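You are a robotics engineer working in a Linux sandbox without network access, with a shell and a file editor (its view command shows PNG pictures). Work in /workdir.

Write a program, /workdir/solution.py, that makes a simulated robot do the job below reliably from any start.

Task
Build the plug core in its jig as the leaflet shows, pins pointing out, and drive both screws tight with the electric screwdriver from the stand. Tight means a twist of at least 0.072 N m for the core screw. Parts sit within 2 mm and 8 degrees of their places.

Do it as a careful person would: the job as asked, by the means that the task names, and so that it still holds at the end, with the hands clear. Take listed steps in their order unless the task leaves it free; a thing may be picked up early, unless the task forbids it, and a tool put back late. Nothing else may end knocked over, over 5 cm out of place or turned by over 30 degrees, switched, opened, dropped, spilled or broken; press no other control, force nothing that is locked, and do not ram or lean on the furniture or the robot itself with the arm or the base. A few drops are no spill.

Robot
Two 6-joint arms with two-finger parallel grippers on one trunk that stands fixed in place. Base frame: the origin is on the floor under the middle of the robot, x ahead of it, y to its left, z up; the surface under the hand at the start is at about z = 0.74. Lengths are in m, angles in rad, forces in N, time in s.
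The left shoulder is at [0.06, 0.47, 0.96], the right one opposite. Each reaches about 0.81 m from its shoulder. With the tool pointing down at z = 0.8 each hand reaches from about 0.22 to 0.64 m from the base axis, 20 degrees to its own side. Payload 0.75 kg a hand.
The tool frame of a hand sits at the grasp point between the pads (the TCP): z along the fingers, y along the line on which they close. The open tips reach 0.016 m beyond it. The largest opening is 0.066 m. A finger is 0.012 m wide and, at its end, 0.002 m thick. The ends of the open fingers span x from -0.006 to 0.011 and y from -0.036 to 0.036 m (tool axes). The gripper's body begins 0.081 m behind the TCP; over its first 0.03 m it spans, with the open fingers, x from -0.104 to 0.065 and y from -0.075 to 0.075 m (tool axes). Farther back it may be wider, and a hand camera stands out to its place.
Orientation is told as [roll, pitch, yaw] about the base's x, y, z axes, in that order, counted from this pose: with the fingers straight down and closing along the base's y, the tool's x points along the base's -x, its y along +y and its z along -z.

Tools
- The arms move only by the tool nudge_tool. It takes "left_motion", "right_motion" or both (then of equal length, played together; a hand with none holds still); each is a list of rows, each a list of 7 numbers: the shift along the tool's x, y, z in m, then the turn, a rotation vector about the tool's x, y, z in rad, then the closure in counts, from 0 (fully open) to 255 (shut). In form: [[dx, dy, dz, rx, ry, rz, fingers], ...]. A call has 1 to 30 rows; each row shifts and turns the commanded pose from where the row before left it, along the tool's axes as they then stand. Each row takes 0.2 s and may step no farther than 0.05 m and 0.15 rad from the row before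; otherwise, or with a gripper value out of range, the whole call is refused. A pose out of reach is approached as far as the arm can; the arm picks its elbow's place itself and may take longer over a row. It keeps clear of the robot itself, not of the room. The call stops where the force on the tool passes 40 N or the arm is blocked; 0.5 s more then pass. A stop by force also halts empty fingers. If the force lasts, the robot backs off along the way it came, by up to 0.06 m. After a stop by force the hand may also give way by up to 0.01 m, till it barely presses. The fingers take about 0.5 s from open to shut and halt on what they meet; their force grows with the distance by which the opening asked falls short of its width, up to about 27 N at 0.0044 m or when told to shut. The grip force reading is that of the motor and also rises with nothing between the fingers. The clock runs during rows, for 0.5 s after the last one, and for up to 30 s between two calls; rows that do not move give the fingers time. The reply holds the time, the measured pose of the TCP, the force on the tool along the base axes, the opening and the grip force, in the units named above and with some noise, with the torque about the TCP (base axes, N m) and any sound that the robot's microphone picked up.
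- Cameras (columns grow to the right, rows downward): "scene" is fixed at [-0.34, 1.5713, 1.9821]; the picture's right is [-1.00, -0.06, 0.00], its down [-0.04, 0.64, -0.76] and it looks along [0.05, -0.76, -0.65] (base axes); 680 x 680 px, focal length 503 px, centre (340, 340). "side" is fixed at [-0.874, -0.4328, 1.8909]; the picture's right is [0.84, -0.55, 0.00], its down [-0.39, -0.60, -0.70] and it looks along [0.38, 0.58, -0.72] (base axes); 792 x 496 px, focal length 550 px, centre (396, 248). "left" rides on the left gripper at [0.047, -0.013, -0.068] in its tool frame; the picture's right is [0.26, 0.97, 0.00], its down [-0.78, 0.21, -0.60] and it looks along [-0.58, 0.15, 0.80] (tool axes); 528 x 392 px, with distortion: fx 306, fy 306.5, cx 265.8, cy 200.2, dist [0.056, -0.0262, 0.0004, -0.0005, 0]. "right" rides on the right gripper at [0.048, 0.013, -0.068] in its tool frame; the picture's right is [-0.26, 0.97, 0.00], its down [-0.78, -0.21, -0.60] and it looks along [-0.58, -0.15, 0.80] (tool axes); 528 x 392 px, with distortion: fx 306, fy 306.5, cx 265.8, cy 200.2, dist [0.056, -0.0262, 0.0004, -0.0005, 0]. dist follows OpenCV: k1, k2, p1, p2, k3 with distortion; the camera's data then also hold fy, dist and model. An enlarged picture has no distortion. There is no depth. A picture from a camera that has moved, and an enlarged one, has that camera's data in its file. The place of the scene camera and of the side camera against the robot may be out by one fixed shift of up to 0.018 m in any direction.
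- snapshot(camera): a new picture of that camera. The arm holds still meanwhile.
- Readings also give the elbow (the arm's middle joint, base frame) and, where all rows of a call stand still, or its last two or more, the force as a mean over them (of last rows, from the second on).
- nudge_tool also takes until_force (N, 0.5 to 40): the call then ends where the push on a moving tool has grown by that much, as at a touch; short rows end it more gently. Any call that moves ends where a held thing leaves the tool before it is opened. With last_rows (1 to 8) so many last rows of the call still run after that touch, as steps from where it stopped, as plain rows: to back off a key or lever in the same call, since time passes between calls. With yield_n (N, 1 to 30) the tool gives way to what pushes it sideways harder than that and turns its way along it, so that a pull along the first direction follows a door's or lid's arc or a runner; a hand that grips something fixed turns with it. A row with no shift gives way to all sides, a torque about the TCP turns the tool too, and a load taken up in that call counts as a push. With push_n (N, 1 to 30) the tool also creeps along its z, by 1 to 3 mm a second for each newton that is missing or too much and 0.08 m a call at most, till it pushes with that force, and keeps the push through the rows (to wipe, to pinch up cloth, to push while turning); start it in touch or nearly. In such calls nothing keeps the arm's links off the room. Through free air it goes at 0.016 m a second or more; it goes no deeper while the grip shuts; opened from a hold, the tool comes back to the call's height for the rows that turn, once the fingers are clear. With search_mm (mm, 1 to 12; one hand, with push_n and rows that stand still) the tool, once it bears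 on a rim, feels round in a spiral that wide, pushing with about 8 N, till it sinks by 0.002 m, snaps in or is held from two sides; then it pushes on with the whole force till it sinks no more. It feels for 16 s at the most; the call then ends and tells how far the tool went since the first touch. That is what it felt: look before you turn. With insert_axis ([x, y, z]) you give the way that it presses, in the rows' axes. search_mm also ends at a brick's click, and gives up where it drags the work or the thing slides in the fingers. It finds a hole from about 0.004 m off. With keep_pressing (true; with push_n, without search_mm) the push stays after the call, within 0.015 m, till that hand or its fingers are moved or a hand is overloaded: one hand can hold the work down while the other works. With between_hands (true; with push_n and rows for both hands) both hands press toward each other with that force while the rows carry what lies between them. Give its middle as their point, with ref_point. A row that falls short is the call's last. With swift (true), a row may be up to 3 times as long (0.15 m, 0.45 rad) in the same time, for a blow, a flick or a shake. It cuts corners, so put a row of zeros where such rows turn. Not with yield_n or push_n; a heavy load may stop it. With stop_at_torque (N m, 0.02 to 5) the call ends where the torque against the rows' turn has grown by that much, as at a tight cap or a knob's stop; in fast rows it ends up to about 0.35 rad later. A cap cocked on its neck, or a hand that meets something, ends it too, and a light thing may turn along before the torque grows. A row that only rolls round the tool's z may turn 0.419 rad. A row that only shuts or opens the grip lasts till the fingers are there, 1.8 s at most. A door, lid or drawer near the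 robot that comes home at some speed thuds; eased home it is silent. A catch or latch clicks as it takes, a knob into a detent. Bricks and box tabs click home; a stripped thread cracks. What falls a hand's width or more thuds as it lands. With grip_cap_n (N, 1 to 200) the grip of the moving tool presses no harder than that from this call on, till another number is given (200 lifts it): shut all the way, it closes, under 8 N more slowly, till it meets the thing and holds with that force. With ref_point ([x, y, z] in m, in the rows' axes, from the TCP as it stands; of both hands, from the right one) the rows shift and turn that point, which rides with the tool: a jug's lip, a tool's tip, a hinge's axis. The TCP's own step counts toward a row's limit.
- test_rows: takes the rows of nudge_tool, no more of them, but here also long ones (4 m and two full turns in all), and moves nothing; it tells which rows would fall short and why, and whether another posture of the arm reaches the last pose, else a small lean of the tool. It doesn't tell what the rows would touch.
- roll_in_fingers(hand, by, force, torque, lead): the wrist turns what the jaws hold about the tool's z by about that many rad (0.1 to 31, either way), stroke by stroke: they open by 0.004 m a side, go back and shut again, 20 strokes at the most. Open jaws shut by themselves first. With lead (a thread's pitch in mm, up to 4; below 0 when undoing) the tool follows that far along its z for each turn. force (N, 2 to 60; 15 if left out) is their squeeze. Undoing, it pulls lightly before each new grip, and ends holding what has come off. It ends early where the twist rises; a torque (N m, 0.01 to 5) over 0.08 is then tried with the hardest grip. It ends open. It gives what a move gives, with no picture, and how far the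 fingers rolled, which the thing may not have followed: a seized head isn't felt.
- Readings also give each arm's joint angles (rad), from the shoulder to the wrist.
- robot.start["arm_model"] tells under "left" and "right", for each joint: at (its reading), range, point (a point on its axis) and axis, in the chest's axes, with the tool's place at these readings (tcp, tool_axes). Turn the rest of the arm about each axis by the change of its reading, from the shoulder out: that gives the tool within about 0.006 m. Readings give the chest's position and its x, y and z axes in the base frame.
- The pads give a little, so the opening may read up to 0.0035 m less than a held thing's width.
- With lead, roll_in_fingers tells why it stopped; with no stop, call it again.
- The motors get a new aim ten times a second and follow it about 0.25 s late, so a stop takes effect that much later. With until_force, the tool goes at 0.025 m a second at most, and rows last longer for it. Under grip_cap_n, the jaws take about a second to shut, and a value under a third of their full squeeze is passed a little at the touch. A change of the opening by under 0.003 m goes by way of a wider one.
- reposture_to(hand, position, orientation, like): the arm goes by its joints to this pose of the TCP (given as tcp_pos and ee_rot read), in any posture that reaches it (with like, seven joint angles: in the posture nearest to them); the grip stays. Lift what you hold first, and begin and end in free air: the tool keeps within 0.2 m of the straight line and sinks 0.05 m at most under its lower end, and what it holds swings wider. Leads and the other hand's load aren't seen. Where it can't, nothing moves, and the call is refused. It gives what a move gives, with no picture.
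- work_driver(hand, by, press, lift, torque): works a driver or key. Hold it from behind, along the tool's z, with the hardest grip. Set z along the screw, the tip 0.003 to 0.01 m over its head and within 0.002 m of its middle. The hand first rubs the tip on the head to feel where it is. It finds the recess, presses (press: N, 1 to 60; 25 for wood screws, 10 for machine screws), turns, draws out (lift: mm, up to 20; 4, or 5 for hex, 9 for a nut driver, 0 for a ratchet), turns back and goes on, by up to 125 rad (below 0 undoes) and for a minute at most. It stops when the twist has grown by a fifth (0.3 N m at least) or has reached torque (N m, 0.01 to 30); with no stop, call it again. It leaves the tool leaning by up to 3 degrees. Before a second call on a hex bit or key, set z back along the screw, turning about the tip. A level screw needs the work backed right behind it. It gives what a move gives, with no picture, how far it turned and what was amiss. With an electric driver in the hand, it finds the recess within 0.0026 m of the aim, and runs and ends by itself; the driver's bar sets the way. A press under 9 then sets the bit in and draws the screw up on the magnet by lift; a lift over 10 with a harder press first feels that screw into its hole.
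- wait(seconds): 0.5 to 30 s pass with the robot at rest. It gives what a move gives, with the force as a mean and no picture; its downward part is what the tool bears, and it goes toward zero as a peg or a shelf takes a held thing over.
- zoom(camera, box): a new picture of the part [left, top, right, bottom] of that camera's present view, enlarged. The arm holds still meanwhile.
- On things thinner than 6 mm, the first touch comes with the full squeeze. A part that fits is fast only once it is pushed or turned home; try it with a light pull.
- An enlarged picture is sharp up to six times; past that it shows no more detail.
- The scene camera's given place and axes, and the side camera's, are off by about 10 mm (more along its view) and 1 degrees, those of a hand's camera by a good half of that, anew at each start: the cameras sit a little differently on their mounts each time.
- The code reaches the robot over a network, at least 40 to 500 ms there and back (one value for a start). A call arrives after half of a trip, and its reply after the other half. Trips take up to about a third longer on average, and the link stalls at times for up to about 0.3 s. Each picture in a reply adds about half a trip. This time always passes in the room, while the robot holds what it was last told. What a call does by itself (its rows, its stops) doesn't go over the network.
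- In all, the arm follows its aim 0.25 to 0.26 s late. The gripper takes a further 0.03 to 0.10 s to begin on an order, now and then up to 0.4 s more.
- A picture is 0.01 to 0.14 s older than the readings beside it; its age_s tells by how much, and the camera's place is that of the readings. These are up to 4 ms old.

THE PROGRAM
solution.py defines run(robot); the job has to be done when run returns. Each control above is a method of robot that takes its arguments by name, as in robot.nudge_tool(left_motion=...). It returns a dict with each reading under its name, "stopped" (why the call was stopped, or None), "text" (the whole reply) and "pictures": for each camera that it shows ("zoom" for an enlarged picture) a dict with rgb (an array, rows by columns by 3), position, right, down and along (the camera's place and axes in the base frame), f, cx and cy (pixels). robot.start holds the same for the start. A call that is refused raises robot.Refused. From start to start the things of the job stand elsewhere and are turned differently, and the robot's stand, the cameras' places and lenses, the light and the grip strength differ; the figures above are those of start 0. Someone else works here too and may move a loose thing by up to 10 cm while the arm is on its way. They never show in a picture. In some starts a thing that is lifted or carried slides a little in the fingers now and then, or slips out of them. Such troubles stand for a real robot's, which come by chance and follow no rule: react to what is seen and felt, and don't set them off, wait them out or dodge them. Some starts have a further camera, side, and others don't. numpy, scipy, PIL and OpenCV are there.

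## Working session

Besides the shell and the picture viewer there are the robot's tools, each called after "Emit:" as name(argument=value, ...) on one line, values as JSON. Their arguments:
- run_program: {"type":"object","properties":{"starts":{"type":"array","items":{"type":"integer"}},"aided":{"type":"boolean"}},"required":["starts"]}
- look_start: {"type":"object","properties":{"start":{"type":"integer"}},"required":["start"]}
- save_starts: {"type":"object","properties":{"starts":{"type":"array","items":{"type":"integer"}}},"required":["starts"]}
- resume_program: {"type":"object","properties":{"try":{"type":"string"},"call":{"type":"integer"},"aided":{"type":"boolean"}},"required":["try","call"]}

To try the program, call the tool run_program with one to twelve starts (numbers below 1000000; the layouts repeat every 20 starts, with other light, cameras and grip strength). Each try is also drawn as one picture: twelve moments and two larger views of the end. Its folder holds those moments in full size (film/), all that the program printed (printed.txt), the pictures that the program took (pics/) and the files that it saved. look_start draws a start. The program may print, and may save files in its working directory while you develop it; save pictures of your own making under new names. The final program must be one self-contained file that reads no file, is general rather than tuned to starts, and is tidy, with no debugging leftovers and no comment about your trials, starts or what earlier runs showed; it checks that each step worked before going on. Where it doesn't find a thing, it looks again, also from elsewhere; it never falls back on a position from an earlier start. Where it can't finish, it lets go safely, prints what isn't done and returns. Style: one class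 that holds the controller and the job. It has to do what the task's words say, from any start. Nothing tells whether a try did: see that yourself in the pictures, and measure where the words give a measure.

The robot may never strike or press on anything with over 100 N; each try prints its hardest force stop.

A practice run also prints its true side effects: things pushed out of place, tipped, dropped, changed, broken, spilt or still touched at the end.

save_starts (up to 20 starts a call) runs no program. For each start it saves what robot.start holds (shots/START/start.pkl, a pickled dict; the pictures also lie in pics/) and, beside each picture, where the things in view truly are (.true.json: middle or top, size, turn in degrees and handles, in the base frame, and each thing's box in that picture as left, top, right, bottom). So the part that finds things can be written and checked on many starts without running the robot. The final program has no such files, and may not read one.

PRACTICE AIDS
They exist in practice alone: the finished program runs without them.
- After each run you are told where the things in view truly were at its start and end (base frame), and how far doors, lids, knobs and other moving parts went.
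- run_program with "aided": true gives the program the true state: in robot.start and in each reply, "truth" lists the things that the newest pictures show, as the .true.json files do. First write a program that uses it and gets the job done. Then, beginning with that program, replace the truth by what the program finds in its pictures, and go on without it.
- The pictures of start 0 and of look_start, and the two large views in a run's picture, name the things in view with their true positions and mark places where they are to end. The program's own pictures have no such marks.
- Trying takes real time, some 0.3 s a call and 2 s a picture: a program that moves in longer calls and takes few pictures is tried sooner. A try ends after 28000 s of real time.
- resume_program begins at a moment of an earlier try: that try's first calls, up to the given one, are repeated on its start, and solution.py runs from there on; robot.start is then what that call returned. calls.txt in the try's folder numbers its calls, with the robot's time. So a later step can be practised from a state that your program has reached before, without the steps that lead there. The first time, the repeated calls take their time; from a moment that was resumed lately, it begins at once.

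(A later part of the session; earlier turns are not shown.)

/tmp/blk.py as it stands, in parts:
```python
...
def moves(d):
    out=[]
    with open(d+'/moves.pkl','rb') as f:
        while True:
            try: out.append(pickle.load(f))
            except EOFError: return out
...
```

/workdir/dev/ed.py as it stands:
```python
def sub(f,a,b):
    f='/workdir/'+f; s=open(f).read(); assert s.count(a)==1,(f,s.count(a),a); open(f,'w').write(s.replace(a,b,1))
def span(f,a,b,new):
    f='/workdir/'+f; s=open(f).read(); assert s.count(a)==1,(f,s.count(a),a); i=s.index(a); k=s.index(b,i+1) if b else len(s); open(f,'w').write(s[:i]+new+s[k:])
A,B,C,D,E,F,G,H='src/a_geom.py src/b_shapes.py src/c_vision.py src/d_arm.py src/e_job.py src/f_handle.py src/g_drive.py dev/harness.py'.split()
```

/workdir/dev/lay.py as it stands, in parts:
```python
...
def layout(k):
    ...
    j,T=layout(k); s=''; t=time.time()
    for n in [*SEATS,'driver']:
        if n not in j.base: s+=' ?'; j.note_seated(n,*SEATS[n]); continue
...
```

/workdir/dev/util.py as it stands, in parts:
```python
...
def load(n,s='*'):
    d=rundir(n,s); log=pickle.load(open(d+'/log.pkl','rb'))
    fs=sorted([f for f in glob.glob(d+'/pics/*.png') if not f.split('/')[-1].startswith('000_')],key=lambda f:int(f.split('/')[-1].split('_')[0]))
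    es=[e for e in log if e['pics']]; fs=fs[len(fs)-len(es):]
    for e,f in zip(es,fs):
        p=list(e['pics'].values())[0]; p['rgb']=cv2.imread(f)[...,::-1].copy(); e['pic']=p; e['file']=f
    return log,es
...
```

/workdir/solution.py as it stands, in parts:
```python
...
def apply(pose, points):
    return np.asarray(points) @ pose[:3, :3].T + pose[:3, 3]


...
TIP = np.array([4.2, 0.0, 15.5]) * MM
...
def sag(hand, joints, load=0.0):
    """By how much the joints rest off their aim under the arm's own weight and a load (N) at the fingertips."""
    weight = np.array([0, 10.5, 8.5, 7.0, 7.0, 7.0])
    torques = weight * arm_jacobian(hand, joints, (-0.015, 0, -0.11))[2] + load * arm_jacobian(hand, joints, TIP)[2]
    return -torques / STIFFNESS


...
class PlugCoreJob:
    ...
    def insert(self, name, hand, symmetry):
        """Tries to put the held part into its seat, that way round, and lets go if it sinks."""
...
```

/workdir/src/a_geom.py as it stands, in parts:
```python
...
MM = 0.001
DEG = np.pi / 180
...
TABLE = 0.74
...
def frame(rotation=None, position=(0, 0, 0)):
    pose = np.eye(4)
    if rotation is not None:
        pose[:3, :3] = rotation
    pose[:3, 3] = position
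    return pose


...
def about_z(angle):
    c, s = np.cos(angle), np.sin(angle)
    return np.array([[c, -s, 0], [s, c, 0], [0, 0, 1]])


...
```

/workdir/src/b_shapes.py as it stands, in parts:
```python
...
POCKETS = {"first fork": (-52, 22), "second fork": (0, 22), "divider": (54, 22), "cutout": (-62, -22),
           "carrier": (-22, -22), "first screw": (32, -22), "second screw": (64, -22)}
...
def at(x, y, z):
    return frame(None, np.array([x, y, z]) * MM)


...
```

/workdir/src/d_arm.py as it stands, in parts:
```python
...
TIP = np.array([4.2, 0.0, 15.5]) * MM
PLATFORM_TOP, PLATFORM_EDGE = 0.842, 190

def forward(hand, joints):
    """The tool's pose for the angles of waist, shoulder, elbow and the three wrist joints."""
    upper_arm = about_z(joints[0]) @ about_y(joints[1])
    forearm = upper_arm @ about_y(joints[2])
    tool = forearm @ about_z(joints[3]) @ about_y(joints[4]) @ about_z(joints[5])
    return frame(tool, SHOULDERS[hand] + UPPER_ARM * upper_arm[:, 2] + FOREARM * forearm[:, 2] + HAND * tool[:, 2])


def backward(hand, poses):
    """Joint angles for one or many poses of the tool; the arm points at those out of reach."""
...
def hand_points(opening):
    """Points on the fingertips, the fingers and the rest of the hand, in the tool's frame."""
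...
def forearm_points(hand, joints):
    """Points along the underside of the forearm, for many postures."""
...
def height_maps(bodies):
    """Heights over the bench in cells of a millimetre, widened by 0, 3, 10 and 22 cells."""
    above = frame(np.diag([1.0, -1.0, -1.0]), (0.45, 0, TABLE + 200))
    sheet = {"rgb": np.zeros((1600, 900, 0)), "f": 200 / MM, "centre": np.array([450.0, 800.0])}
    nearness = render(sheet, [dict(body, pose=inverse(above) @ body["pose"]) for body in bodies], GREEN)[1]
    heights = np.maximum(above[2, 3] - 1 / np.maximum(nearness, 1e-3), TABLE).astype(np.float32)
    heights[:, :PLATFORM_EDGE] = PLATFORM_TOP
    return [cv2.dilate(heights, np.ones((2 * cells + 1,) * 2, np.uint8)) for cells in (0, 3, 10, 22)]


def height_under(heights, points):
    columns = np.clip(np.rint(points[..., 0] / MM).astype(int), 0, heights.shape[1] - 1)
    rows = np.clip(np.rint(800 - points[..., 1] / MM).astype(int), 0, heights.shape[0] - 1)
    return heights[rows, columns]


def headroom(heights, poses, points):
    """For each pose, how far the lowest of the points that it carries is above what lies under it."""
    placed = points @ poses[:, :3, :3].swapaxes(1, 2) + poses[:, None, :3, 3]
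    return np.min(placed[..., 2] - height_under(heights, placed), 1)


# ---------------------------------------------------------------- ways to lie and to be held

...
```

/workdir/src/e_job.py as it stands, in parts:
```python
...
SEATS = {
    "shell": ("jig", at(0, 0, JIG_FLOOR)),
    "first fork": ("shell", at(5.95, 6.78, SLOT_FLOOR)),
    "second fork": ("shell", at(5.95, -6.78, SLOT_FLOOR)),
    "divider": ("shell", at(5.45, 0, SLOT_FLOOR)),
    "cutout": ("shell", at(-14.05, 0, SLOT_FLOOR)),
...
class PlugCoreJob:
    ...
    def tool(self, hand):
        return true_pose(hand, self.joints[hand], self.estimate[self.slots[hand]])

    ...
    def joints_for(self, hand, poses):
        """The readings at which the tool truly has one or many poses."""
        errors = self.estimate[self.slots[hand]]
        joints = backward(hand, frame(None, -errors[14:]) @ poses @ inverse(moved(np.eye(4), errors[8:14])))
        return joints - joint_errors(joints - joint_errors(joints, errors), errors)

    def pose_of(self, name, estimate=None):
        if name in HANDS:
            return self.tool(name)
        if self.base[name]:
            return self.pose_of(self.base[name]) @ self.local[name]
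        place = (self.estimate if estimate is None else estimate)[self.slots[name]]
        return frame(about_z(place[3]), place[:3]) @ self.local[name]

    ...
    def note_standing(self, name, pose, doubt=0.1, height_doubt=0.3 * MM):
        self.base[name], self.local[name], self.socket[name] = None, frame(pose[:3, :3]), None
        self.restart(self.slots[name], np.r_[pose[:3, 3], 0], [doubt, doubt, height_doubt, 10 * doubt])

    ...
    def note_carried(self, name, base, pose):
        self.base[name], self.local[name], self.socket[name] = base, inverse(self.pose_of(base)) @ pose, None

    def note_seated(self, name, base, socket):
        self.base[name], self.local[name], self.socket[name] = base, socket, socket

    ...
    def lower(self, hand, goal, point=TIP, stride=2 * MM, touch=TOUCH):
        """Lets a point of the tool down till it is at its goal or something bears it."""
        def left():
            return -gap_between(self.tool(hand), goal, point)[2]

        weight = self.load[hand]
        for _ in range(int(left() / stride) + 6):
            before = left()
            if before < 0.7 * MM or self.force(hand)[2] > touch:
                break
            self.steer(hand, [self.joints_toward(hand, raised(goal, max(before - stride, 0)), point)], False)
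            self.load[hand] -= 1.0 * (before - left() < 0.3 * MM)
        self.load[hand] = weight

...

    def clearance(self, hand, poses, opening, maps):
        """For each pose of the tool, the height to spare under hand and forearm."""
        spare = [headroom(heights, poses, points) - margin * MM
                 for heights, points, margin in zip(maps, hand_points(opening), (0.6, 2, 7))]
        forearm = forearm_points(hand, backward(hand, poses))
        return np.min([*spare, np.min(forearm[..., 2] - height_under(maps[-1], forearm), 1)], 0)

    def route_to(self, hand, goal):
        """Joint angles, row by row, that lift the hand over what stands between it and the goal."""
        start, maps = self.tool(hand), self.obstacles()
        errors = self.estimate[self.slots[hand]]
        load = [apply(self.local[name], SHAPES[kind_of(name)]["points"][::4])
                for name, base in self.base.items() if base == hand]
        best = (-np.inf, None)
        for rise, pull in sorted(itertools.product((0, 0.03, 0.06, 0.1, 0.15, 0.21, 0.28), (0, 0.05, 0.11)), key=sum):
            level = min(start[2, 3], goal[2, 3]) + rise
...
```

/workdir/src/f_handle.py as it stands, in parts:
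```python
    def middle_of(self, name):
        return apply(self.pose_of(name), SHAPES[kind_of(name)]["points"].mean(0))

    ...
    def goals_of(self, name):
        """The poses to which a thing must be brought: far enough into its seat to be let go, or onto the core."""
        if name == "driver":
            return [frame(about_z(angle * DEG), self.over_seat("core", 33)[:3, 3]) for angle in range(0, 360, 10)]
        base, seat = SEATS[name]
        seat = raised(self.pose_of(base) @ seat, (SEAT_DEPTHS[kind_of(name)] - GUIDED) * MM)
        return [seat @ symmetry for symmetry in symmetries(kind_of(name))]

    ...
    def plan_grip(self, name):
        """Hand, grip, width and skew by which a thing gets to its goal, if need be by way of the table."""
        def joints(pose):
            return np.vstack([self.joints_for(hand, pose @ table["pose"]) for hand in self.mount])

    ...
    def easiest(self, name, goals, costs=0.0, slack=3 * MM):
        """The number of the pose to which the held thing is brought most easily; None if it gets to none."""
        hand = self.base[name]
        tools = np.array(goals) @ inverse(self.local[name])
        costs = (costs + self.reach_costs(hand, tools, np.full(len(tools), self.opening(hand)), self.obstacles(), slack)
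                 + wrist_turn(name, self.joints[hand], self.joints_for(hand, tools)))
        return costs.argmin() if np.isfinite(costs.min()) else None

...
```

```bash
cd /workdir/dev; python - <<'E'
from ed import *
sub(D,'PLATFORM_TOP, PLATFORM_EDGE = 0.842, 190','PLATFORM_TOP, PLATFORM_EDGE = 0.83, 0.178')
sub(D,'''    heights[:, :PLATFORM_EDGE] = PLATFORM_TOP
    return [cv2.dilate(heights, np.ones((2 * cells + 1,) * 2, np.uint8)) for cells in (0, 3, 10, 22)]
''','''    maps = [cv2.dilate(heights, np.ones((2 * cells + 1,) * 2, np.uint8)) for cells in (0, 3, 10, 22)]
    for widened, cells in zip(maps, (2, 2, 5, 25)):
        widened[:, :int(PLATFORM_EDGE / MM) + cells] = PLATFORM_TOP
    return maps
''')
span(D,'def headroom(','# ---------------------------------------------------------------- ways to lie','''def carried(poses, points):
    return points @ poses[:, :3, :3].swapaxes(1, 2) + poses[:, None, :3, 3]


def headroom(heights, poses, points):
    """For each pose, how far the lowest of the points that it carries is above what lies under it."""
    placed = carried(poses, points)
    return np.min(placed[..., 2] - height_under(heights, placed), 1)


def platform_gaps(hand, joints, opening):
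    """For each posture, how far the robot takes its hand to be from its own platform."""
    placed = carried(np.array([forward(hand, angles) for angles in joints]), np.vstack(hand_points(opening)))
    return np.maximum(placed[..., 0] - PLATFORM_EDGE, placed[..., 2] - PLATFORM_TOP).min(1)


''')
span(E,'    def clearance(','    def route_to','''    def clearance(self, hand, poses, opening, maps):
        """For each pose of the tool, the room to spare under hand and forearm and before the robot's platform."""
        spare = [headroom(heights, poses, points) - margin * MM
                 for heights, points, margin in zip(maps, hand_points(opening), (0.6, 2, 7))]
        forearm = forearm_points(hand, backward(hand, poses))
        spare = np.min([*spare, np.min(forearm[..., 2] - height_under(maps[-1], forearm), 1)], 0)
        near, margin = poses[:, 0, 3] < PLATFORM_EDGE + 0.12, (4, 9, 0)[self.setbacks % 3] * MM
        if near.any():
            gaps = platform_gaps(hand, self.joints_for(hand, poses[near]), opening)
            spare[near] = np.minimum(spare[near], gaps - margin)
        return spare

''')
E
cd ..; ./mk; python dev/lay.py 16 11 8 7; cat > dev/lay2.py <<'E'
from lay import *
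import time
for x,yaw in ((.232,-79),(.226,-85),(.222,-90),(.232,-100),(.25,-115),(.255,-60),(.245,-70),(.24,-90),(.25,-90)):
    j,T=layout(16); j.note_standing('holder',frame(about_z(yaw*DEG),(x,-.12,TABLE))); j.note_seated('cutout','holder',at(*POCKETS['cutout'],4)); s=''; t=time.time()
    for n in SEATS:
        for j.setbacks in (0,2):
            try:
                m=j.middle_of(n)[0]; h,g,w,sk=j.plan_grip(n); tool=j.pose_of(n)@g; j.joints[h]=j.joints_for(h,tool); j.note_carried(n,h,j.pose_of(n))
                s+=' %d:%s%d/%d/%d%s'%(m*1000,h[0],w,np.arcsin(tool[2,0])/DEG,sk,'*'*(j.easiest(n,j.goals_of(n)) is None)); break
            except InterruptedError as e: s+=' NONE'; j.note_seated(n,'holder',at(*POCKETS[n],4))
        j.note_seated(n,*SEATS[n])
    print(x,yaw,s,'%.0fs'%(time.time()-t))
E
python dev/lay2.py
```

```text
16  l50/0 l22/0 l22/6 r26/18 r8/24 r17/18 l50/0 l8/12 r8/12 ? r42/70 31s
11  l24/12 r22/29 r22/24 r26/29 r12/29 r17/18 l50/6 r8/24 r8/18 ? r42/70 4s
8  l50/0 r22/-29 r22/-24 r26/-24 r12/29 r17/12 l50/-6 r8/24 r8/18 ? r42/70 4s
7  l50/0 r22/12 r22/12 r26/18 r12/18 r17/6 l50/0 r8/12 r8/12 ? r42/70 4sTraceback (most recent call last):
  File "/workdir/dev/lay2.py", line 8, in <module>
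    m=j.middle_of(n)[0]; h,g,w,sk=j.plan_grip(n); tool=j.pose_of(n)@g; j.joints[h]=j.joints_for(h,tool); j.note_carried(n,h,j.pose_of(n))
      ~~~~~~~~~~~^^^
  File "/workdir/solution.py", line 1585, in middle_of
    return apply(self.pose_of(name), SHAPES[kind_of(name)]["points"].mean(0))
                 ~~~~~~~~~~~~^^^^^^
  File "/workdir/solution.py", line 1045, in pose_of
    if self.base[name]:
       ~~~~~~~~~^^^^^^
KeyError: 'core'
```

```bash
cd /workdir; sed -i 's/for n in SEATS:/for n in STEPS:/' dev/lay2.py; sed -i 's/for n in \[\*SEATS,/for n in [*STEPS,/' dev/lay.py; python dev/lay2.py; ./lg 44_128 388 410 200; ./lg 44_129 55 135 150 'approach|travel' | head -50
```

```text
0.232 -79  337:l50/0/0 243:l22/6/0 253:r22/12/0 263:r26/12/0 198:r8/18/0 207:r17/18/12 276:l50/0/0 216:r8/18/0 222:r8/12/0 40s
0.226 -85  337:l50/0/0 243:l22/6/0 247:r22/12/0 252:r26/12/0 198:r8/18/0 NONE NONE 276:l50/0/0 206:r8/18/0 209:r8/12/0 38s
0.222 -90  337:l50/0/0 244:l22/12/0 244:r22/12/0 244:r26/12/0 200:r8/18/0 NONE NONE 276:l50/0/0 200:r8/18/0 200:r8/12/0 38s
0.232 -100  337:l50/0/0 262:l22/12/0 253:r22/12/0 244:r26/12/0 221:l12/-18/0 212:l17/-18/12 276:l50/0/0 204:r8/18/0 199:r8/12/0 3s
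0.25 -115  337:l50/0/0 291:l22/12/0 269:r22/12/0 247:r26/18/0 256:l12/6/0 236:l17/12/0 276:l50/0/0 216:r8/18/0 203:r8/12/0 3s
0.255 -60  337:l50/0/0 248:l22/-6/0 274:r22/18/0 301:r26/12/0 204:r8/18/0 228:r17/-18/0 276:l50/0/0 251:r8/12/0 267:r8/12/0 38s
0.245 -70  337:l50/0/0 247:l22/0/0 265:r22/12/0 284:r26/12/0 203:r8/18/0 219:r17/6/12 276:l50/0/0 235:r8/12/0 246:r8/12/0 38s
0.24 -90  337:l50/0/0 262:l22/12/0 262:r22/12/0 262:r26/12/0 218:r8/0/0* 218:r17/6/12 276:l50/0/0 218:r8/18/0 218:r8/12/0 40s
0.25 -90  337:l50/0/0 272:l22/12/0 272:r22/12/0 272:r26/12/0 228:l12/-6/0 228:r17/8/0 276:l50/0/0 228:r8/12/0 228:r8/12/0 3s
[389]travel l [-0.84  0.83  1.22 -0.06  0.95 -0.03] (-0.7 -0.7 -2.5|-0.1 0.2 0.0)
[390]study l jig 0.99/1662 (-0.1 0.4 -0.1|-0.1 0.3 0.0) shell 0.94/1698 (0.1 -0.1|0.5) 1fork 0.97/245 (-0.2 -0.2|0.3) 2fork 0.98/217 (0.4 0.5|0.4) divider 0.96/355 (0.5 0.0|0.5) cutout 0.97/320 (-0.2 
[390]SITS cutout True
[390]STEP fit carrier
[390]PLAN carrier left lean 24 (np.int64(17), 0) at (265.9 -137.3 744.1|0.2 -0.3 -101.9) holder 0.1s
[392]travel l [-1.15  1.15  0.75 -0.35  0.94 -2.42] (0.3 -1.1 -1.2|-0.2 -0.0 -0.1)
[393]study l holder 1.00/1270 (-1.7 1.0 2.5|-0.1 0.0 -0.2) carrier 0.97/541 (-0.3 0.1 0.0|-0.1 0.1 -0.3) 1screw 0.96/60 (-0.1 0.0 -0.0|-3.1 -6.3 0.0)
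[393]MISHAP there is no room for that grip on the carrier
[396]stir  [ 1.7 -2.9 -1.2] -0.0
[398]PLAN carrier left lean 42 (np.int64(17), 0) at (266.6 -136.8 744.1|-0.1 0.1 -98.5) holder 0.1s
[400]travel l [-1.1   1.05  1.09 -0.92  0.56 -1.91] (1.3 -0.0 2.3|-0.3 -0.3 0.2)
[401]study l holder 1.00/1065 (0.6 1.4 0.8|-0.1 0.0 0.0) carrier 0.94/529 (0.1 0.1 0.0|-0.1 -0.1 -0.5) 1screw 0.92/120 (0.1 -0.0 -0.0|-0.7 0.4 0.0)
[403]approach 2 (0.5 -0.6 -1.5|-0.0 -0.0 -0.2)
[404]study l holder 0.96/740 (-0.2 0.6 0.2|-0.0 0.1 -0.1) carrier 0.83/845 (0.5 -0.1 0.0|-0.4 -0.2 0.8)
[404]MISHAP there is no room for that grip on the carrier
[407]stir  [ 0.6 -2.9 -2.3] -0.0
[409]PLAN carrier left lean 48 (np.int64(17), 0) at (266.4 -136.4 744.1|-0.4 -0.2 -97.6) holder 0.1s
[55]study r holder 0.99/1033 (-0.0 0.2 0.2|-0.0 -0.7 0.1)
[56]study r holder 0.99/1618 (0.1 0.0 -0.2|-0.0 -0.2 0.0) 1fork 0.82/189 (0.2 0.2 0.0|0.1 0.0 -0.0) 2fork 0.90/171 (-0.1 0.1|-0.4) divider 0.98/225 (-
[57]close r cutout [ 409.87 -142.56  760.78] [] 2.4s
[57]CHECKPOINT close t=132
[60]study r holder 1.00/1010 (-0.0 0.1 -0.1|-0.3 0.3 0.0)
[61]study r holder 0.99/1565 (0.0 0.0 -0.3|-0.0 0.2 -0.1) 1fork 0.99/255 (0.2 -0.0 0.0|0.3 0.0 0.5) 2fork 0.96/290 (0.1 0.1 0.0|0.3 0.0 0.4) divider 0
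[62]close r cutout [ 422.49 -148.67  762.15] [] 2.5s
[62]CHECKPOINT close t=147
[63]study r holder 0.99/1280 (0.2 -0.0 -0.1|-0.0 0.2 0.0) 1fork 0.94/199 (0.1 -0.2|0.7) 2fork 0.96/294 (0.1 0.1 0.0|0.3 0.0 0.3) divider 0.69/66 (-0.7
[64]close r cutout [ 410.19 -145.9   762.27] [] 2.5s
[64]CHECKPOINT close t=147
[66]study r holder 0.98/937 (0.3 0.3 0.9|-0.4 -0.1 -0.0)
[66]study r stand 1.00/327 (0.8 0.0 0.4|0.3 -0.2 -0.0)
[68]study r jig 1.00/717 (1.9 0.6 -1.2|-0.2 -0.0 -0.2)
[69]study r holder 0.98/1581 (-0.5 0.7 -0.3|0.0 -0.2 0.2) 1fork 0.91/186 (0.2 0.1 0.0|0.1 -0.0 0.2) 2fork 0.87/193 (-0.1 0.0 0.0|0.1 -0.0 -0.4) divide
[70]close r cutout [ 421.74 -145.09  761.37] [] 2.4s
[70]CHECKPOINT close t=164
[71]study r holder 0.98/1483 (-0.0 -0.0 -0.2|-0.0 -0.1 0.0) 1fork 0.89/187 (0.1 0.2|0.4) 2fork 0.87/187 (-0.0 0.0 -0.0|0.1 0.0 0.4) divider 0.94/365 (
[72]close r cutout [ 409.53 -140.47  762.92] [] 2.4s
[72]CHECKPOINT close t=164
[75]study r holder 0.96/440 (2.4 1.2 1.7|0.3 0.2 -0.3)
[75]study r stand 0.98/530 (0.2 6.9 5.4|6.2 1.8 -0.5)
[76]study r holder 0.91/805 (-0.3 -0.3 -0.7|0.0 0.0 -0.2) 2fork 0.83/189 (-0.0 -0.1|0.1) divider 0.98/250 (0.1 -0.2 0.0|0.1 0.1 0.1) carrier 0.92/450 
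[77]close r cutout [ 416.82 -127.19  765.78] ['L0.78/335', 'L0.71/345', 'L0.70/375'] 4.0s
[77]CHECKPOINT close t=182
[78]study r holder 0.92/822 (-0.3 -0.0 -0.3|0.0 -0.0 -0.1) 2fork 0.89/207 (0.0 -0.1|0.2) divider 0.96/250 (-0.1 -0.2 0.0|0.1 0.1 -0.0) carrier 0.88/47
[79]close r cutout [ 425.48 -148.01  761.28] [] 2.4s
[79]CHECKPOINT close t=182
[80]study r holder 0.91/817 (-0.1 0.4 -0.5|0.1 -0.0 -0.0) 2fork 0.80/215 (0.1 -0.1|0.0) divider 0.94/255 (0.1 -0.1 0.0|0.1 0.1 0.0) carrier 0.91/470 (
[81]close r cutout [ 412.76 -143.92  759.87] [] 2.5s
[81]CHECKPOINT close t=182
[84]study r holder 0.97/1356 (-0.4 -0.7 0.3|-0.1 -0.2 -0.0) 1fork 0.84/154 (-0.1 -0.1|0.5) 2fork 0.82/178 (-0.1 0.0 0.0|0.1 -0.0 -0.0) divider 0.98/28
[85]close r cutout [ 425.84 -136.71  769.71] [] 2.1s
[85]CHECKPOINT close t=207
[87]study r holder 0.98/1380 (-0.6 0.3 0.0|-0.0 -0.2 0.1) 1fork 0.68/53 (0.0 0.2|-0.4) 2fork 0.86/163 (-0.0 -0.1 -0.0|0.1 0.0 -0.7) divider 0.97/190 (
[88]close r cutout [ 425.84 -136.71  769.71] [] 2.0s
[88]CHECKPOINT close t=214
[88]IDENT cutout False 7s L25 [0.65 0.6  0.38] [ 422. -132.  761.] t44; L21 [0.52 0.75 0.3 ] [ 420. -133.  762.] t59; TRUE [(341, 152, 748, 0)]
[90]study r holder 0.99/936 (-0.1 0.1 0.2|-0.2 -0.4 -0.1)
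[90]study r stand 0.99/460 (0.2 -0.3 -0.7|0.2 0.1 0.2)
[91]study r holder 0.98/1538 (0.0 -0.0 0.0|-0.1 -0.2 -0.0) 1fork 0.79/160 (0.1 0.0|0.6) 2fork 0.91/165 (-0.0 -0.1 -0.0|0.1 0.0 0.2) divider 0.97/311 (
[92]close r cutout [ 423.54 -146.28  759.83] [] 2.3s
[92]CHECKPOINT close t=225
[93]study r holder 0.98/1519 (0.2 0.1 0.2|-0.1 -0.2 -0.0) 1fork 0.86/135 (0.2 -0.0|0.2) 2fork 0.87/157 (0.0 -0.0|0.0) divider 0.97/310 (-0.3 -0.1 -0.0
[94]close r cutout [ 410.74 -143.96  761.87] [] 2.3s
[94]CHECKPOINT close t=225
[96]study r holder 1.00/991 (-0.4 -0.5 0.4|-0.1 -0.9 0.1)
[99]study r holder 0.99/1020 (-0.5 -0.1 0.2|-0.4 0.3 0.0)
[101]study r stand 0.98/350 (-0.6 -0.6 -1.0|-0.4 -0.1 0.6)
[101]study r jig 0.76/697 (0.2 -0.1 -1.4|-0.4 -0.8 -0.2)
```

```bash
cd /workdir; grep -n "MISHAP\|PLAN" runs/044_start129/log.txt | cut -c1-150; n=$(grep -m1 "MISHAP" runs/044_start129/log.txt | sed 's/^\[\([0-9]*\)\].*/\1/'); ./lg 44_129 $((n-24)) $((n+22)) 150 'TRUTH|CHECK'
```

```text
168:[131] PLAN shell left lean 18 (np.int64(50), 0) at (485.4 325.3 743.9 | 0.0 0.0 -80.8) None 0.1s
176:[159] MISHAP the fingers missed the shell
180:[164] PLAN shell left lean 18 (np.int64(50), 0) at (486.7 324.9 743.8 | 0.0 0.0 -80.6) None 0.1s
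231:[250] PLAN first fork right lean 42 (np.int64(22), 0) at (471.5 -114.4 744.1 | 0.0 0.0 -103.9) holder 0.2s
265:[309] PLAN second fork right lean 36 (np.int64(22), 0) at (459.3 -164.2 744.1 | 0.0 -0.0 -104.2) holder 0.2s
305:[385] PLAN divider right lean 42 (np.int64(26), 0) at (446.0 -216.6 744.1 | -0.0 -0.1 -104.9) holder 0.2s
339:[448] PLAN cutout left lean 12 (np.int64(12), 0) at (344.5 153.3 740.0 | 0.0 0.0 -140.0) None 0.2s
375:[504] PLAN carrier right lean 24 (np.int64(17), 0) at (422.9 -132.5 744.2 | -0.0 -0.3 -105.4) holder 0.1s
442:[560] PLAN cover left lean 18 (np.int64(50), 0) at (478.8 198.9 743.9 | 0.0 0.0 36.0) None 0.1s
474:[644] PLAN first screw right lean 38 (np.float64(8.6), 0) at (409.3 -186.1 744.1 | -0.4 -4.0 -104.2) holder 0.4s
479:[654] MISHAP there is no room for that grip on the first screw
483:[659] PLAN first screw right lean 43 (np.float64(8.6), 0) at (408.4 -185.8 744.5 | 19.8 0.5 -103.2) holder 0.4s
520:[721] PLAN second screw right lean 27 (np.float64(8.6), 0) at (399.6 -216.9 744.1 | -2.4 2.1 -103.6) holder 0.5s
558:[783] PLAN driver right lean 70 (np.int64(42), 0) at (544.7 -178.7 746.1 | 0.0 0.0 -90.0) stand 0.8s
[135]study l shell 0.82/2190 (1.9 -0.8 0.2|-0.1 0.1 0.8)
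[138]approach 3 (-0.4 -0.4 0.9|0.2 -0.1 -0.2)
[139]study l shell 0.72/3446 (-0.1 0.1 0.0|-0.1 0.4 -0.4)
[143]approach 4 (0.6 0.5 0.6|0.0 -0.2 0.1)
[156]lower 12 (-0.5 0.1 -6.1|-0.3 0.7 0.1) [-0.9  0.1 -0.1] 
[159]pinch shell 50 55.8
[159]MISHAP the fingers missed the shell
[162]stir  [-0.4 -0.1 -1.6] -0.0
[164]PLAN shell left lean 18 (np.int64(50), 0) at (486.7 324.9 743.8|0.0 0.0 -80.6) None 0.1s
[166]travel l [-0.19  0.71  1.6  -0.44  0.78 -1.59] (-0.1 1.5 -0.9|-0.0 0.2 0.1)
[167]study l shell 0.82/2180 (0.4 -0.4 0.2|-0.0 0.0 0.4)
[169]approach 2 (-0.8 -0.1 -0.2|0.2 0.2 0.1)
[170]study l shell 0.73/3436 (-0.1 -0.2 -0.0|-0.1 0.4 0.0)
[174]approach 4 (-0.3 -0.1 -0.1|0.1 0.1 0.0)
[181]lower 6 (2.0 0.4 1.8|-0.5 -0.4 0.2) [-1.4  0.8  0.8] 
```

```bash
cd /workdir; cat > dev/mv2.py <<'E'
import sys,pickle; sys.path.insert(0,'/workdir')
from solution import *
np.set_printoptions(precision=1,suppress=True,linewidth=200)
r,s=sys.argv[1].split('_'); f=open(f'/workdir/runs/{int(r):03d}_start{s}/moves.pkl','rb')
while True:
    try: m=pickle.load(f)
    except EOFError: break
    if int(sys.argv[2])<=m['n']<=int(sys.argv[3]): print(m['n'],m['rows'],apply(m['tool'],TIP)*1000,(m['aim']-m['u']+sag(m['hand'],m['u']))*1000,m['bias']*1000,m['F'],round(m['w'],1))
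E
python dev/mv2.py 44_129 134 186; ./lg 44_129 182 250 120 'TRUTH|CHECK|study|travel' | head -30
```

```text
134 36 [484.6 322.4 781.7] [ 8.3  5.   4.9 -2.4  2.4 -4. ] [-0.1 -3.6  1.2  0.9  2.3 -1.7] [0.2, -0.3, 0.9] 66.0
136 1 [484.2 324.5 770.2] [ 2.9  1.7 -1.  -2.6 -5.8 -3.7] [ 2.6 -3.6  1.2  0.6  2.3 -1.7] [-2.5, -0.8, -0.2] 66.0
137 1 [486.6 324.8 762. ] [-4.5  3.8 -3.3 -3.7 -0.9  3. ] [ 2.6 -3.6  1.2  0.3  0.6 -1.7] [-0.8, 0.7, 1.2] 66.0
138 1 [487.5 323.8 762.9] [ -5.8 -17.6  -2.    1.   -0.2  -0.2] [ 0.8 -3.6  1.2 -0.3  0.5 -1. ] [0.0, 0.0, -1.0] 66.0
140 1 [487.4 324.1 757.9] [-7.   3.6  0.7  4.2  3.  -4.3] [-0.7 -5.7  1.2 -0.3  0.5 -1. ] [0.0, 0.3, 1.7] 66.0
141 1 [487.  323.  757.6] [ -4.9 -19.2   0.5  -0.7   4.9  -3. ] [-1.9 -5.7  1.2  0.5  0.8 -1.1] [0.1, -0.3, -1.7] 66.0
142 1 [486.5 322.9 758. ] [  3.7 -21.    2.    0.7  -0.1  -1.9] [-1.9 -7.5  1.2  0.5  1.6 -1.1] [1.0, 0.0, -1.4] 66.0
143 1 [486.4 322.9 758.2] [  4.2 -21.8   2.2   2.2  -1.3  -2.5] [-1.1 -9.3  1.2  0.5  1.4 -1.1] [0.5, -0.1, -1.6] 66.0
144 1 [489.1 323.  759.8] [  3.9 -18.5   2.3   4.    8.1  -5.2] [ -0.5 -10.4   1.2   0.5   1.   -1.1] [2.2, 0.0, -1.1] 63.2
145 1 [487.7 323.  759.2] [ 4.6  3.8  3.8  2.8  2.3 -5.9] [ -0.5 -10.4   1.2   0.5   1.   -1.1] [-0.6, -0.2, 0.9] 63.2
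146 1 [487.7 323.2 759.1] [ 3.7  4.6  4.7  3.2 -0.6 -7.5] [ -0.5 -10.4   1.2   0.5   1.   -1.1] [-0.6, 0.0, 0.3] 63.2
147 1 [488.  323.2 758.3] [  1.2   4.8   4.9   7.3   3.6 -10. ] [ -0.5 -10.4   1.2   0.5   1.   -1.1] [1.1, -0.4, 1.2] 63.2
148 1 [488.4 323.2 757.7] [-2.9  5.   5.7  5.4  5.  -7.1] [ -0.5 -10.4   1.2   0.5   1.   -1.1] [1.3, 0.3, 0.6] 63.2
149 1 [487.9 323.4 756.8] [-4.3  6.   2.7  7.   8.3 -6.4] [ -0.5 -10.4   1.2   0.5   1.   -1.1] [-0.4, 0.1, 1.0] 63.2
150 1 [487.5 322.5 755.6] [-2.5  4.   3.3  1.9  3.7  1. ] [ -0.5 -10.4   1.2   0.5   1.   -1.1] [0.4, 0.4, 0.9] 63.2
151 1 [487.  323.3 754.7] [ 6.   6.3  1.7 -3.3  3.2  0.1] [ -0.5 -10.4   1.2   0.5   1.   -1.1] [-1.1, 0.3, 0.7] 63.2
152 1 [487.9 322.4 754.3] [ 4.7  4.7  2.8  1.9 -0.2 -2.3] [ -0.5 -10.4   1.2   0.5   1.   -1.1] [-0.7, 0.0, 1.2] 63.2
153 1 [488.4 322.2 754.3] [ 5.2  6.2  3.3  7.3  3.8 -3.7] [ -0.5 -10.4   1.2   0.5   1.   -1.1] [0.4, -0.8, 0.6] 63.2
154 1 [488.2 323.  753.9] [ 6.2  8.1  4.7 -0.5  5.8 -5.3] [ -0.5 -10.4   1.2   0.5   1.   -1.1] [0.5, 0.6, -0.1] 63.2
155 1 [487.8 323.1 753.6] [ 5.1  8.2  4.4 -2.7  3.8 -6.9] [ -0.5 -10.4   1.2   0.5   1.   -1.1] [0.1, -0.2, 0.1] 63.2
156 1 [487.5 323.3 753.4] [ 4.8  8.9  3.  -3.   3.4 -7.1] [ -0.5 -10.4   1.2   0.5   1.   -1.1] [-0.9, 0.1, -0.1] 63.2
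157 1 [486.1 323.5 753. ] [  0.4 -10.8   1.2  -5.8  -4.1   8.3] [ -0.5 -10.4   1.2   0.5   1.   -1.1] [0.0, -0.2, -2.0] 63.2
158 1 [486.7 323.4 754.3] [-0.2 -8.3  2.  -4.3 -5.5  6.6] [ -0.5 -10.4   1.2   0.5   1.   -1.1] [0.4, 0.8, 0.5] 43.1
159 1 [487.2 323.2 754.6] [-0.4 -7.5  1.2 -1.1 -2.9  5.9] [ -0.5 -10.4   1.2   0.5   1.   -1.1] [0.3, -0.1, -0.9] 55.8
160 1 [487.3 323.1 754.7] [ -0.4 -10.4   1.7   0.3   0.6  -0.6] [ -0.5 -10.4   1.2   0.5   1.   -1.1] [1.5, -1.1, -1.6] 55.8
161 1 [487.3 323.1 754.8] [-0.4 -9.8  0.6  0.6  1.8 -2.1] [ -0.5 -10.4   1.2   0.5   1.   -1.1] [0.7, 0.7, -0.7] 55.8
162 11 [487.4 323.3 765.6] [ -0.4 -20.4   2.6  -1.4  -1.9  -3.5] [ -0.5 -10.4   1.2   0.5   1.   -1.1] [-0.4, -0.1, -1.6] 55.8
163 1 [487.8 323.4 786.4] [  1.2 -19.8   2.6  -5.3  -5.8  -1.1] [ -0.5 -10.4   1.2   0.5   1.   -1.1] [-0.5, -0.2, -1.1] 55.8
164 1 [489.  322.7 787.8] [  1.5 -16.6   1.3  -0.6  -0.2  -3.7] [ -0.5 -10.4   1.2   0.5   1.   -1.1] [1.3, -0.8, -1.2] 66.2
165 1 [489.2 322.8 788. ] [  0.8 -16.5   1.6   0.7  -0.5  -4.1] [ -0.5 -10.4   1.2   0.5   1.   -1.1] [1.0, -0.4, -0.4] 66.2
166 4 [487.1 321.9 783.8] [ 8.   3.4 -0.8 -3.4  4.8  5. ] [ -0.5 -10.4   1.2   0.5   1.   -1.1] [-2.2, 0.2, 0.1] 66.2
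168 1 [488.6 321.7 776.6] [ 7.5  9.   4.9 -1.9  2.   2.3] [ 2.3 -8.4  1.2 -0.   1.7  0.1] [-0.2, 0.4, -0.5] 66.2
169 1 [488.1 323.3 764.1] [ 5.6  7.   5.3  2.6  3.  -5.1] [ 2.8 -3.9  1.2 -0.   1.7  0.1] [0.7, 0.2, 1.4] 66.2
171 1 [486.6 323.5 757.7] [-3.6  4.6  4.7  6.1 -0.  -5.7] [ 2.8 -3.9  1.2 -0.   1.8 -0.7] [-0.5, 0.0, 0.6] 66.2
172 1 [486.2 323.3 757.5] [ -4.  -18.5   4.5   2.6  -3.9  -3.1] [ 1.5 -3.9  1.2  1.4  1.6 -1.5] [0.3, -0.5, 0.2] 66.2
173 1 [486.  323.3 757.7] [ -4.5 -19.8   3.    1.8  -4.1  -5.1] [ 0.8 -6.4  1.2  1.4  0.5 -1.5] [-0.2, -0.2, -2.2] 66.2
174 1 [487.5 323.1 758.9] [ -3.6 -18.1   0.8  -0.1   2.1  -4.5] [ 0.3 -8.1  1.2  1.4 -0.4 -1.8] [1.0, 1.0, -1.8] 66.2
175 1 [487.3 322.8 759.2] [ -3.2 -17.5   1.   -0.5   0.4  -0.7] [ 0.3 -8.1  1.2  1.4 -0.  -1.8] [0.2, -0.4, -0.8] 63.1
176 1 [489.  323.1 759.6] [-4.7  7.9  1.7  1.3  2.4 -1.5] [ 0.3 -8.1  1.2  1.4 -0.  -1.8] [0.2, 1.0, 0.5] 63.1
177 1 [488.2 323.  757.6] [-4.2  3.8  5.6  2.6  3.  -3.2] [ 0.3 -8.1  1.2  1.4 -0.  -1.8] [-0.7, 0.4, 0.6] 63.1
178 1 [487.7 322.7 755.5] [-3.8  4.4  5.2  4.1  4.8 -7.3] [ 0.3 -8.1  1.2  1.4 -0.  -1.8] [-0.5, 0.7, 1.4] 63.1
179 1 [488.1 323.6 752.7] [-1.3  2.3  6.9 -0.1  3.  -3.9] [ 0.3 -8.1  1.2  1.4 -0.  -1.8] [0.2, 0.8, 0.7] 63.1
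180 1 [487.3 322.5 749.6] [-0.8  2.5  6.9 -6.1  5.1  3.4] [ 0.3 -8.1  1.2  1.4 -0.  -1.8] [-0.3, 0.2, 0.3] 63.1
181 1 [485.2 322.6 745.5] [ 6.3  0.3  6.1 -1.6 -3.9  0.6] [ 0.3 -8.1  1.2  1.4 -0.  -1.8] [-1.4, 0.8, 0.8] 63.1
182 1 [485.3 322.8 745.7] [ 0.5 -7.9  2.6 -2.5 -1.8  0. ] [ 0.3 -8.1  1.2  1.4 -0.  -1.8] [-0.6, -0.3, -1.0] 63.1
183 1 [486.3 322.7 746. ] [ 0.7 -8.2  4.6 -3.4 -1.  -0.5] [ 0.3 -8.1  1.2  1.4 -0.  -1.8] [-0.5, 0.2, 1.4] 49.6
184 1 [485.6 322.6 747.3] [  5.7 -25.    5.7  -2.4  -5.6  -2.9] [ 0.3 -8.1  1.2  1.4 -0.  -1.8] [0.3, 0.0, -1.5] 49.6
185 1 [489.8 322.  753.7] [  5.6 -22.7  11.9   1.4   2.5  -5.8] [  0.9 -12.2   1.2   0.9  -1.2  -1.8] [2.8, -0.3, -1.2] 49.6
186 1 [487.1 323.1 755.8] [  6.8 -20.5   9.4  -3.7   3.3  -0.3] [  1.  -12.2   4.9   0.9  -0.5  -2.1] [2.6, -0.5, -1.0] 49.6
[183]pinch shell 50 49.6
[186]approach 3 (-0.8 -0.4 -0.8|-0.2 -0.0 0.2)
[187]approach 1 (-0.5 -0.5 -1.4|-0.1 0.1 -0.1)
[189]held True (-0.1 2.2 38.2|1.2 0.5 -0.2)
[191]approach 2 (-0.2 -0.2 -0.9|0.2 0.1 -0.0)
[192]held True (0.7 1.1 17.1|0.1 -1.1 0.3)
[192]FEEL shell [-1. -1.]
[196]approach 4 (0.8 -0.4 2.8|-0.0 -0.4 0.1)
[196]lower 0 (0.8 -0.4 -0.2|-0.0 -0.4 0.1) [ 1.1 -0.7 -1.6] (0.8 0.4 7.9|1.1 -1.5 -0.1)
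[200]lower 4 (1.1 -0.8 0.9|-0.4 -0.3 0.2) [-0.6  1.7  0.1] (0.1 -0.2 4.9|1.2 -1.1 -0.2)
[203]lower 3 (0.3 -0.3 -0.1|-0.1 -0.2 -0.1) [-0.6  0.1  1.9] (0.3 0.3 3.9|1.3 -1.4 0.1)
[205]lower 2 (0.4 0.2 -2.3|0.1 -0.2 0.1) [-0.1  0.2  7.8] (0.6 -0.1 3.3|1.3 -1.6 -0.1)
[206]stir (0.6 -0.1 3.2|1.6 -1.6 -0.1) [-1.7  2.2  6.1] 0.0
[207]stir (0.3 -0.4 3.4|1.6 -1.9 0.1) [ 1.5 -2.9 -0.5] 0.0
[208]stir (-0.3 -1.0 4.1|1.9 -2.1 0.0) [ 6.3 -6.6 -1.9] -1.4
[209]stir (0.4 -1.2 5.3|0.3 -0.3 -0.2) [-2.1  2.   0.1] 0.0
[212]lower 3 (-1.3 0.7 -5.7|0.6 0.8 -0.1) [1.8 0.5 3.2] (1.1 0.1 4.7|0.8 -0.6 0.1)
[214]stir (0.5 -0.3 15.1|0.6 -0.4 0.0) [ 2.6 -1.3 -1.3] -0.0
[217]held True (1.0 -0.3 38.9|1.5 -3.4 -0.3)
[219]approach 2 (-0.3 1.2 0.1|0.1 0.2 -0.0)
[220]held True (2.2 1.1 15.8|0.9 1.9 0.3)
[220]FEEL shell [ 1. -1.]
[224]approach 4 (0.7 -0.3 1.8|-0.2 -0.2 -0.2)
[226]lower 2 (-0.7 -1.2 0.2|-0.2 0.2 -0.2) [-0.1  0.8  0.8] (-1.6 1.9 7.6|1.7 1.7 0.2)
[230]lower 4 (1.3 0.4 0.5|0.1 0.1 0.0) [ 0.5 -1.2  1.2] (-0.5 -0.4 5.3|1.6 1.4 -0.0)
[231]lower 1 (1.2 0.8 -0.2|0.2 0.1 0.0) [-1.1  1.2  0.1] (-0.5 -0.6 4.1|1.6 1.3 -0.0)
[235]lower 4 (0.0 -0.3 -0.8|0.3 0.2 -0.2) [ 0.7 -0.4  4.3] (-0.8 -0.6 1.8|1.7 1.2 0.2)
[236]stir (-0.4 -1.2 2.4|0.2 -0.1 -0.0) [-1.7  1.1  0.7] 0.0
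[239]lower 3 (-0.5 0.0 -2.6|0.3 0.2 -0.0) [-2.5  2.6  3.1] (-0.4 -0.7 1.6|0.2 -0.3 0.0)
[244]approach 3 (0.3 0.3 -0.7|0.1 -0.1 0.2)
```

```bash
cd /workdir/dev; python - <<'E'
from ed import *
sub(E,'for _ in range(int(left() / stride) + 6):','for _ in range(int(left() / stride) + 8):')
sub(E,'(before - left() < 0.3 * MM)','(before - left() < 0.3 * min(before, 2 * MM))')
E
cd ..; ./mk full
```

```text
(no output)
```

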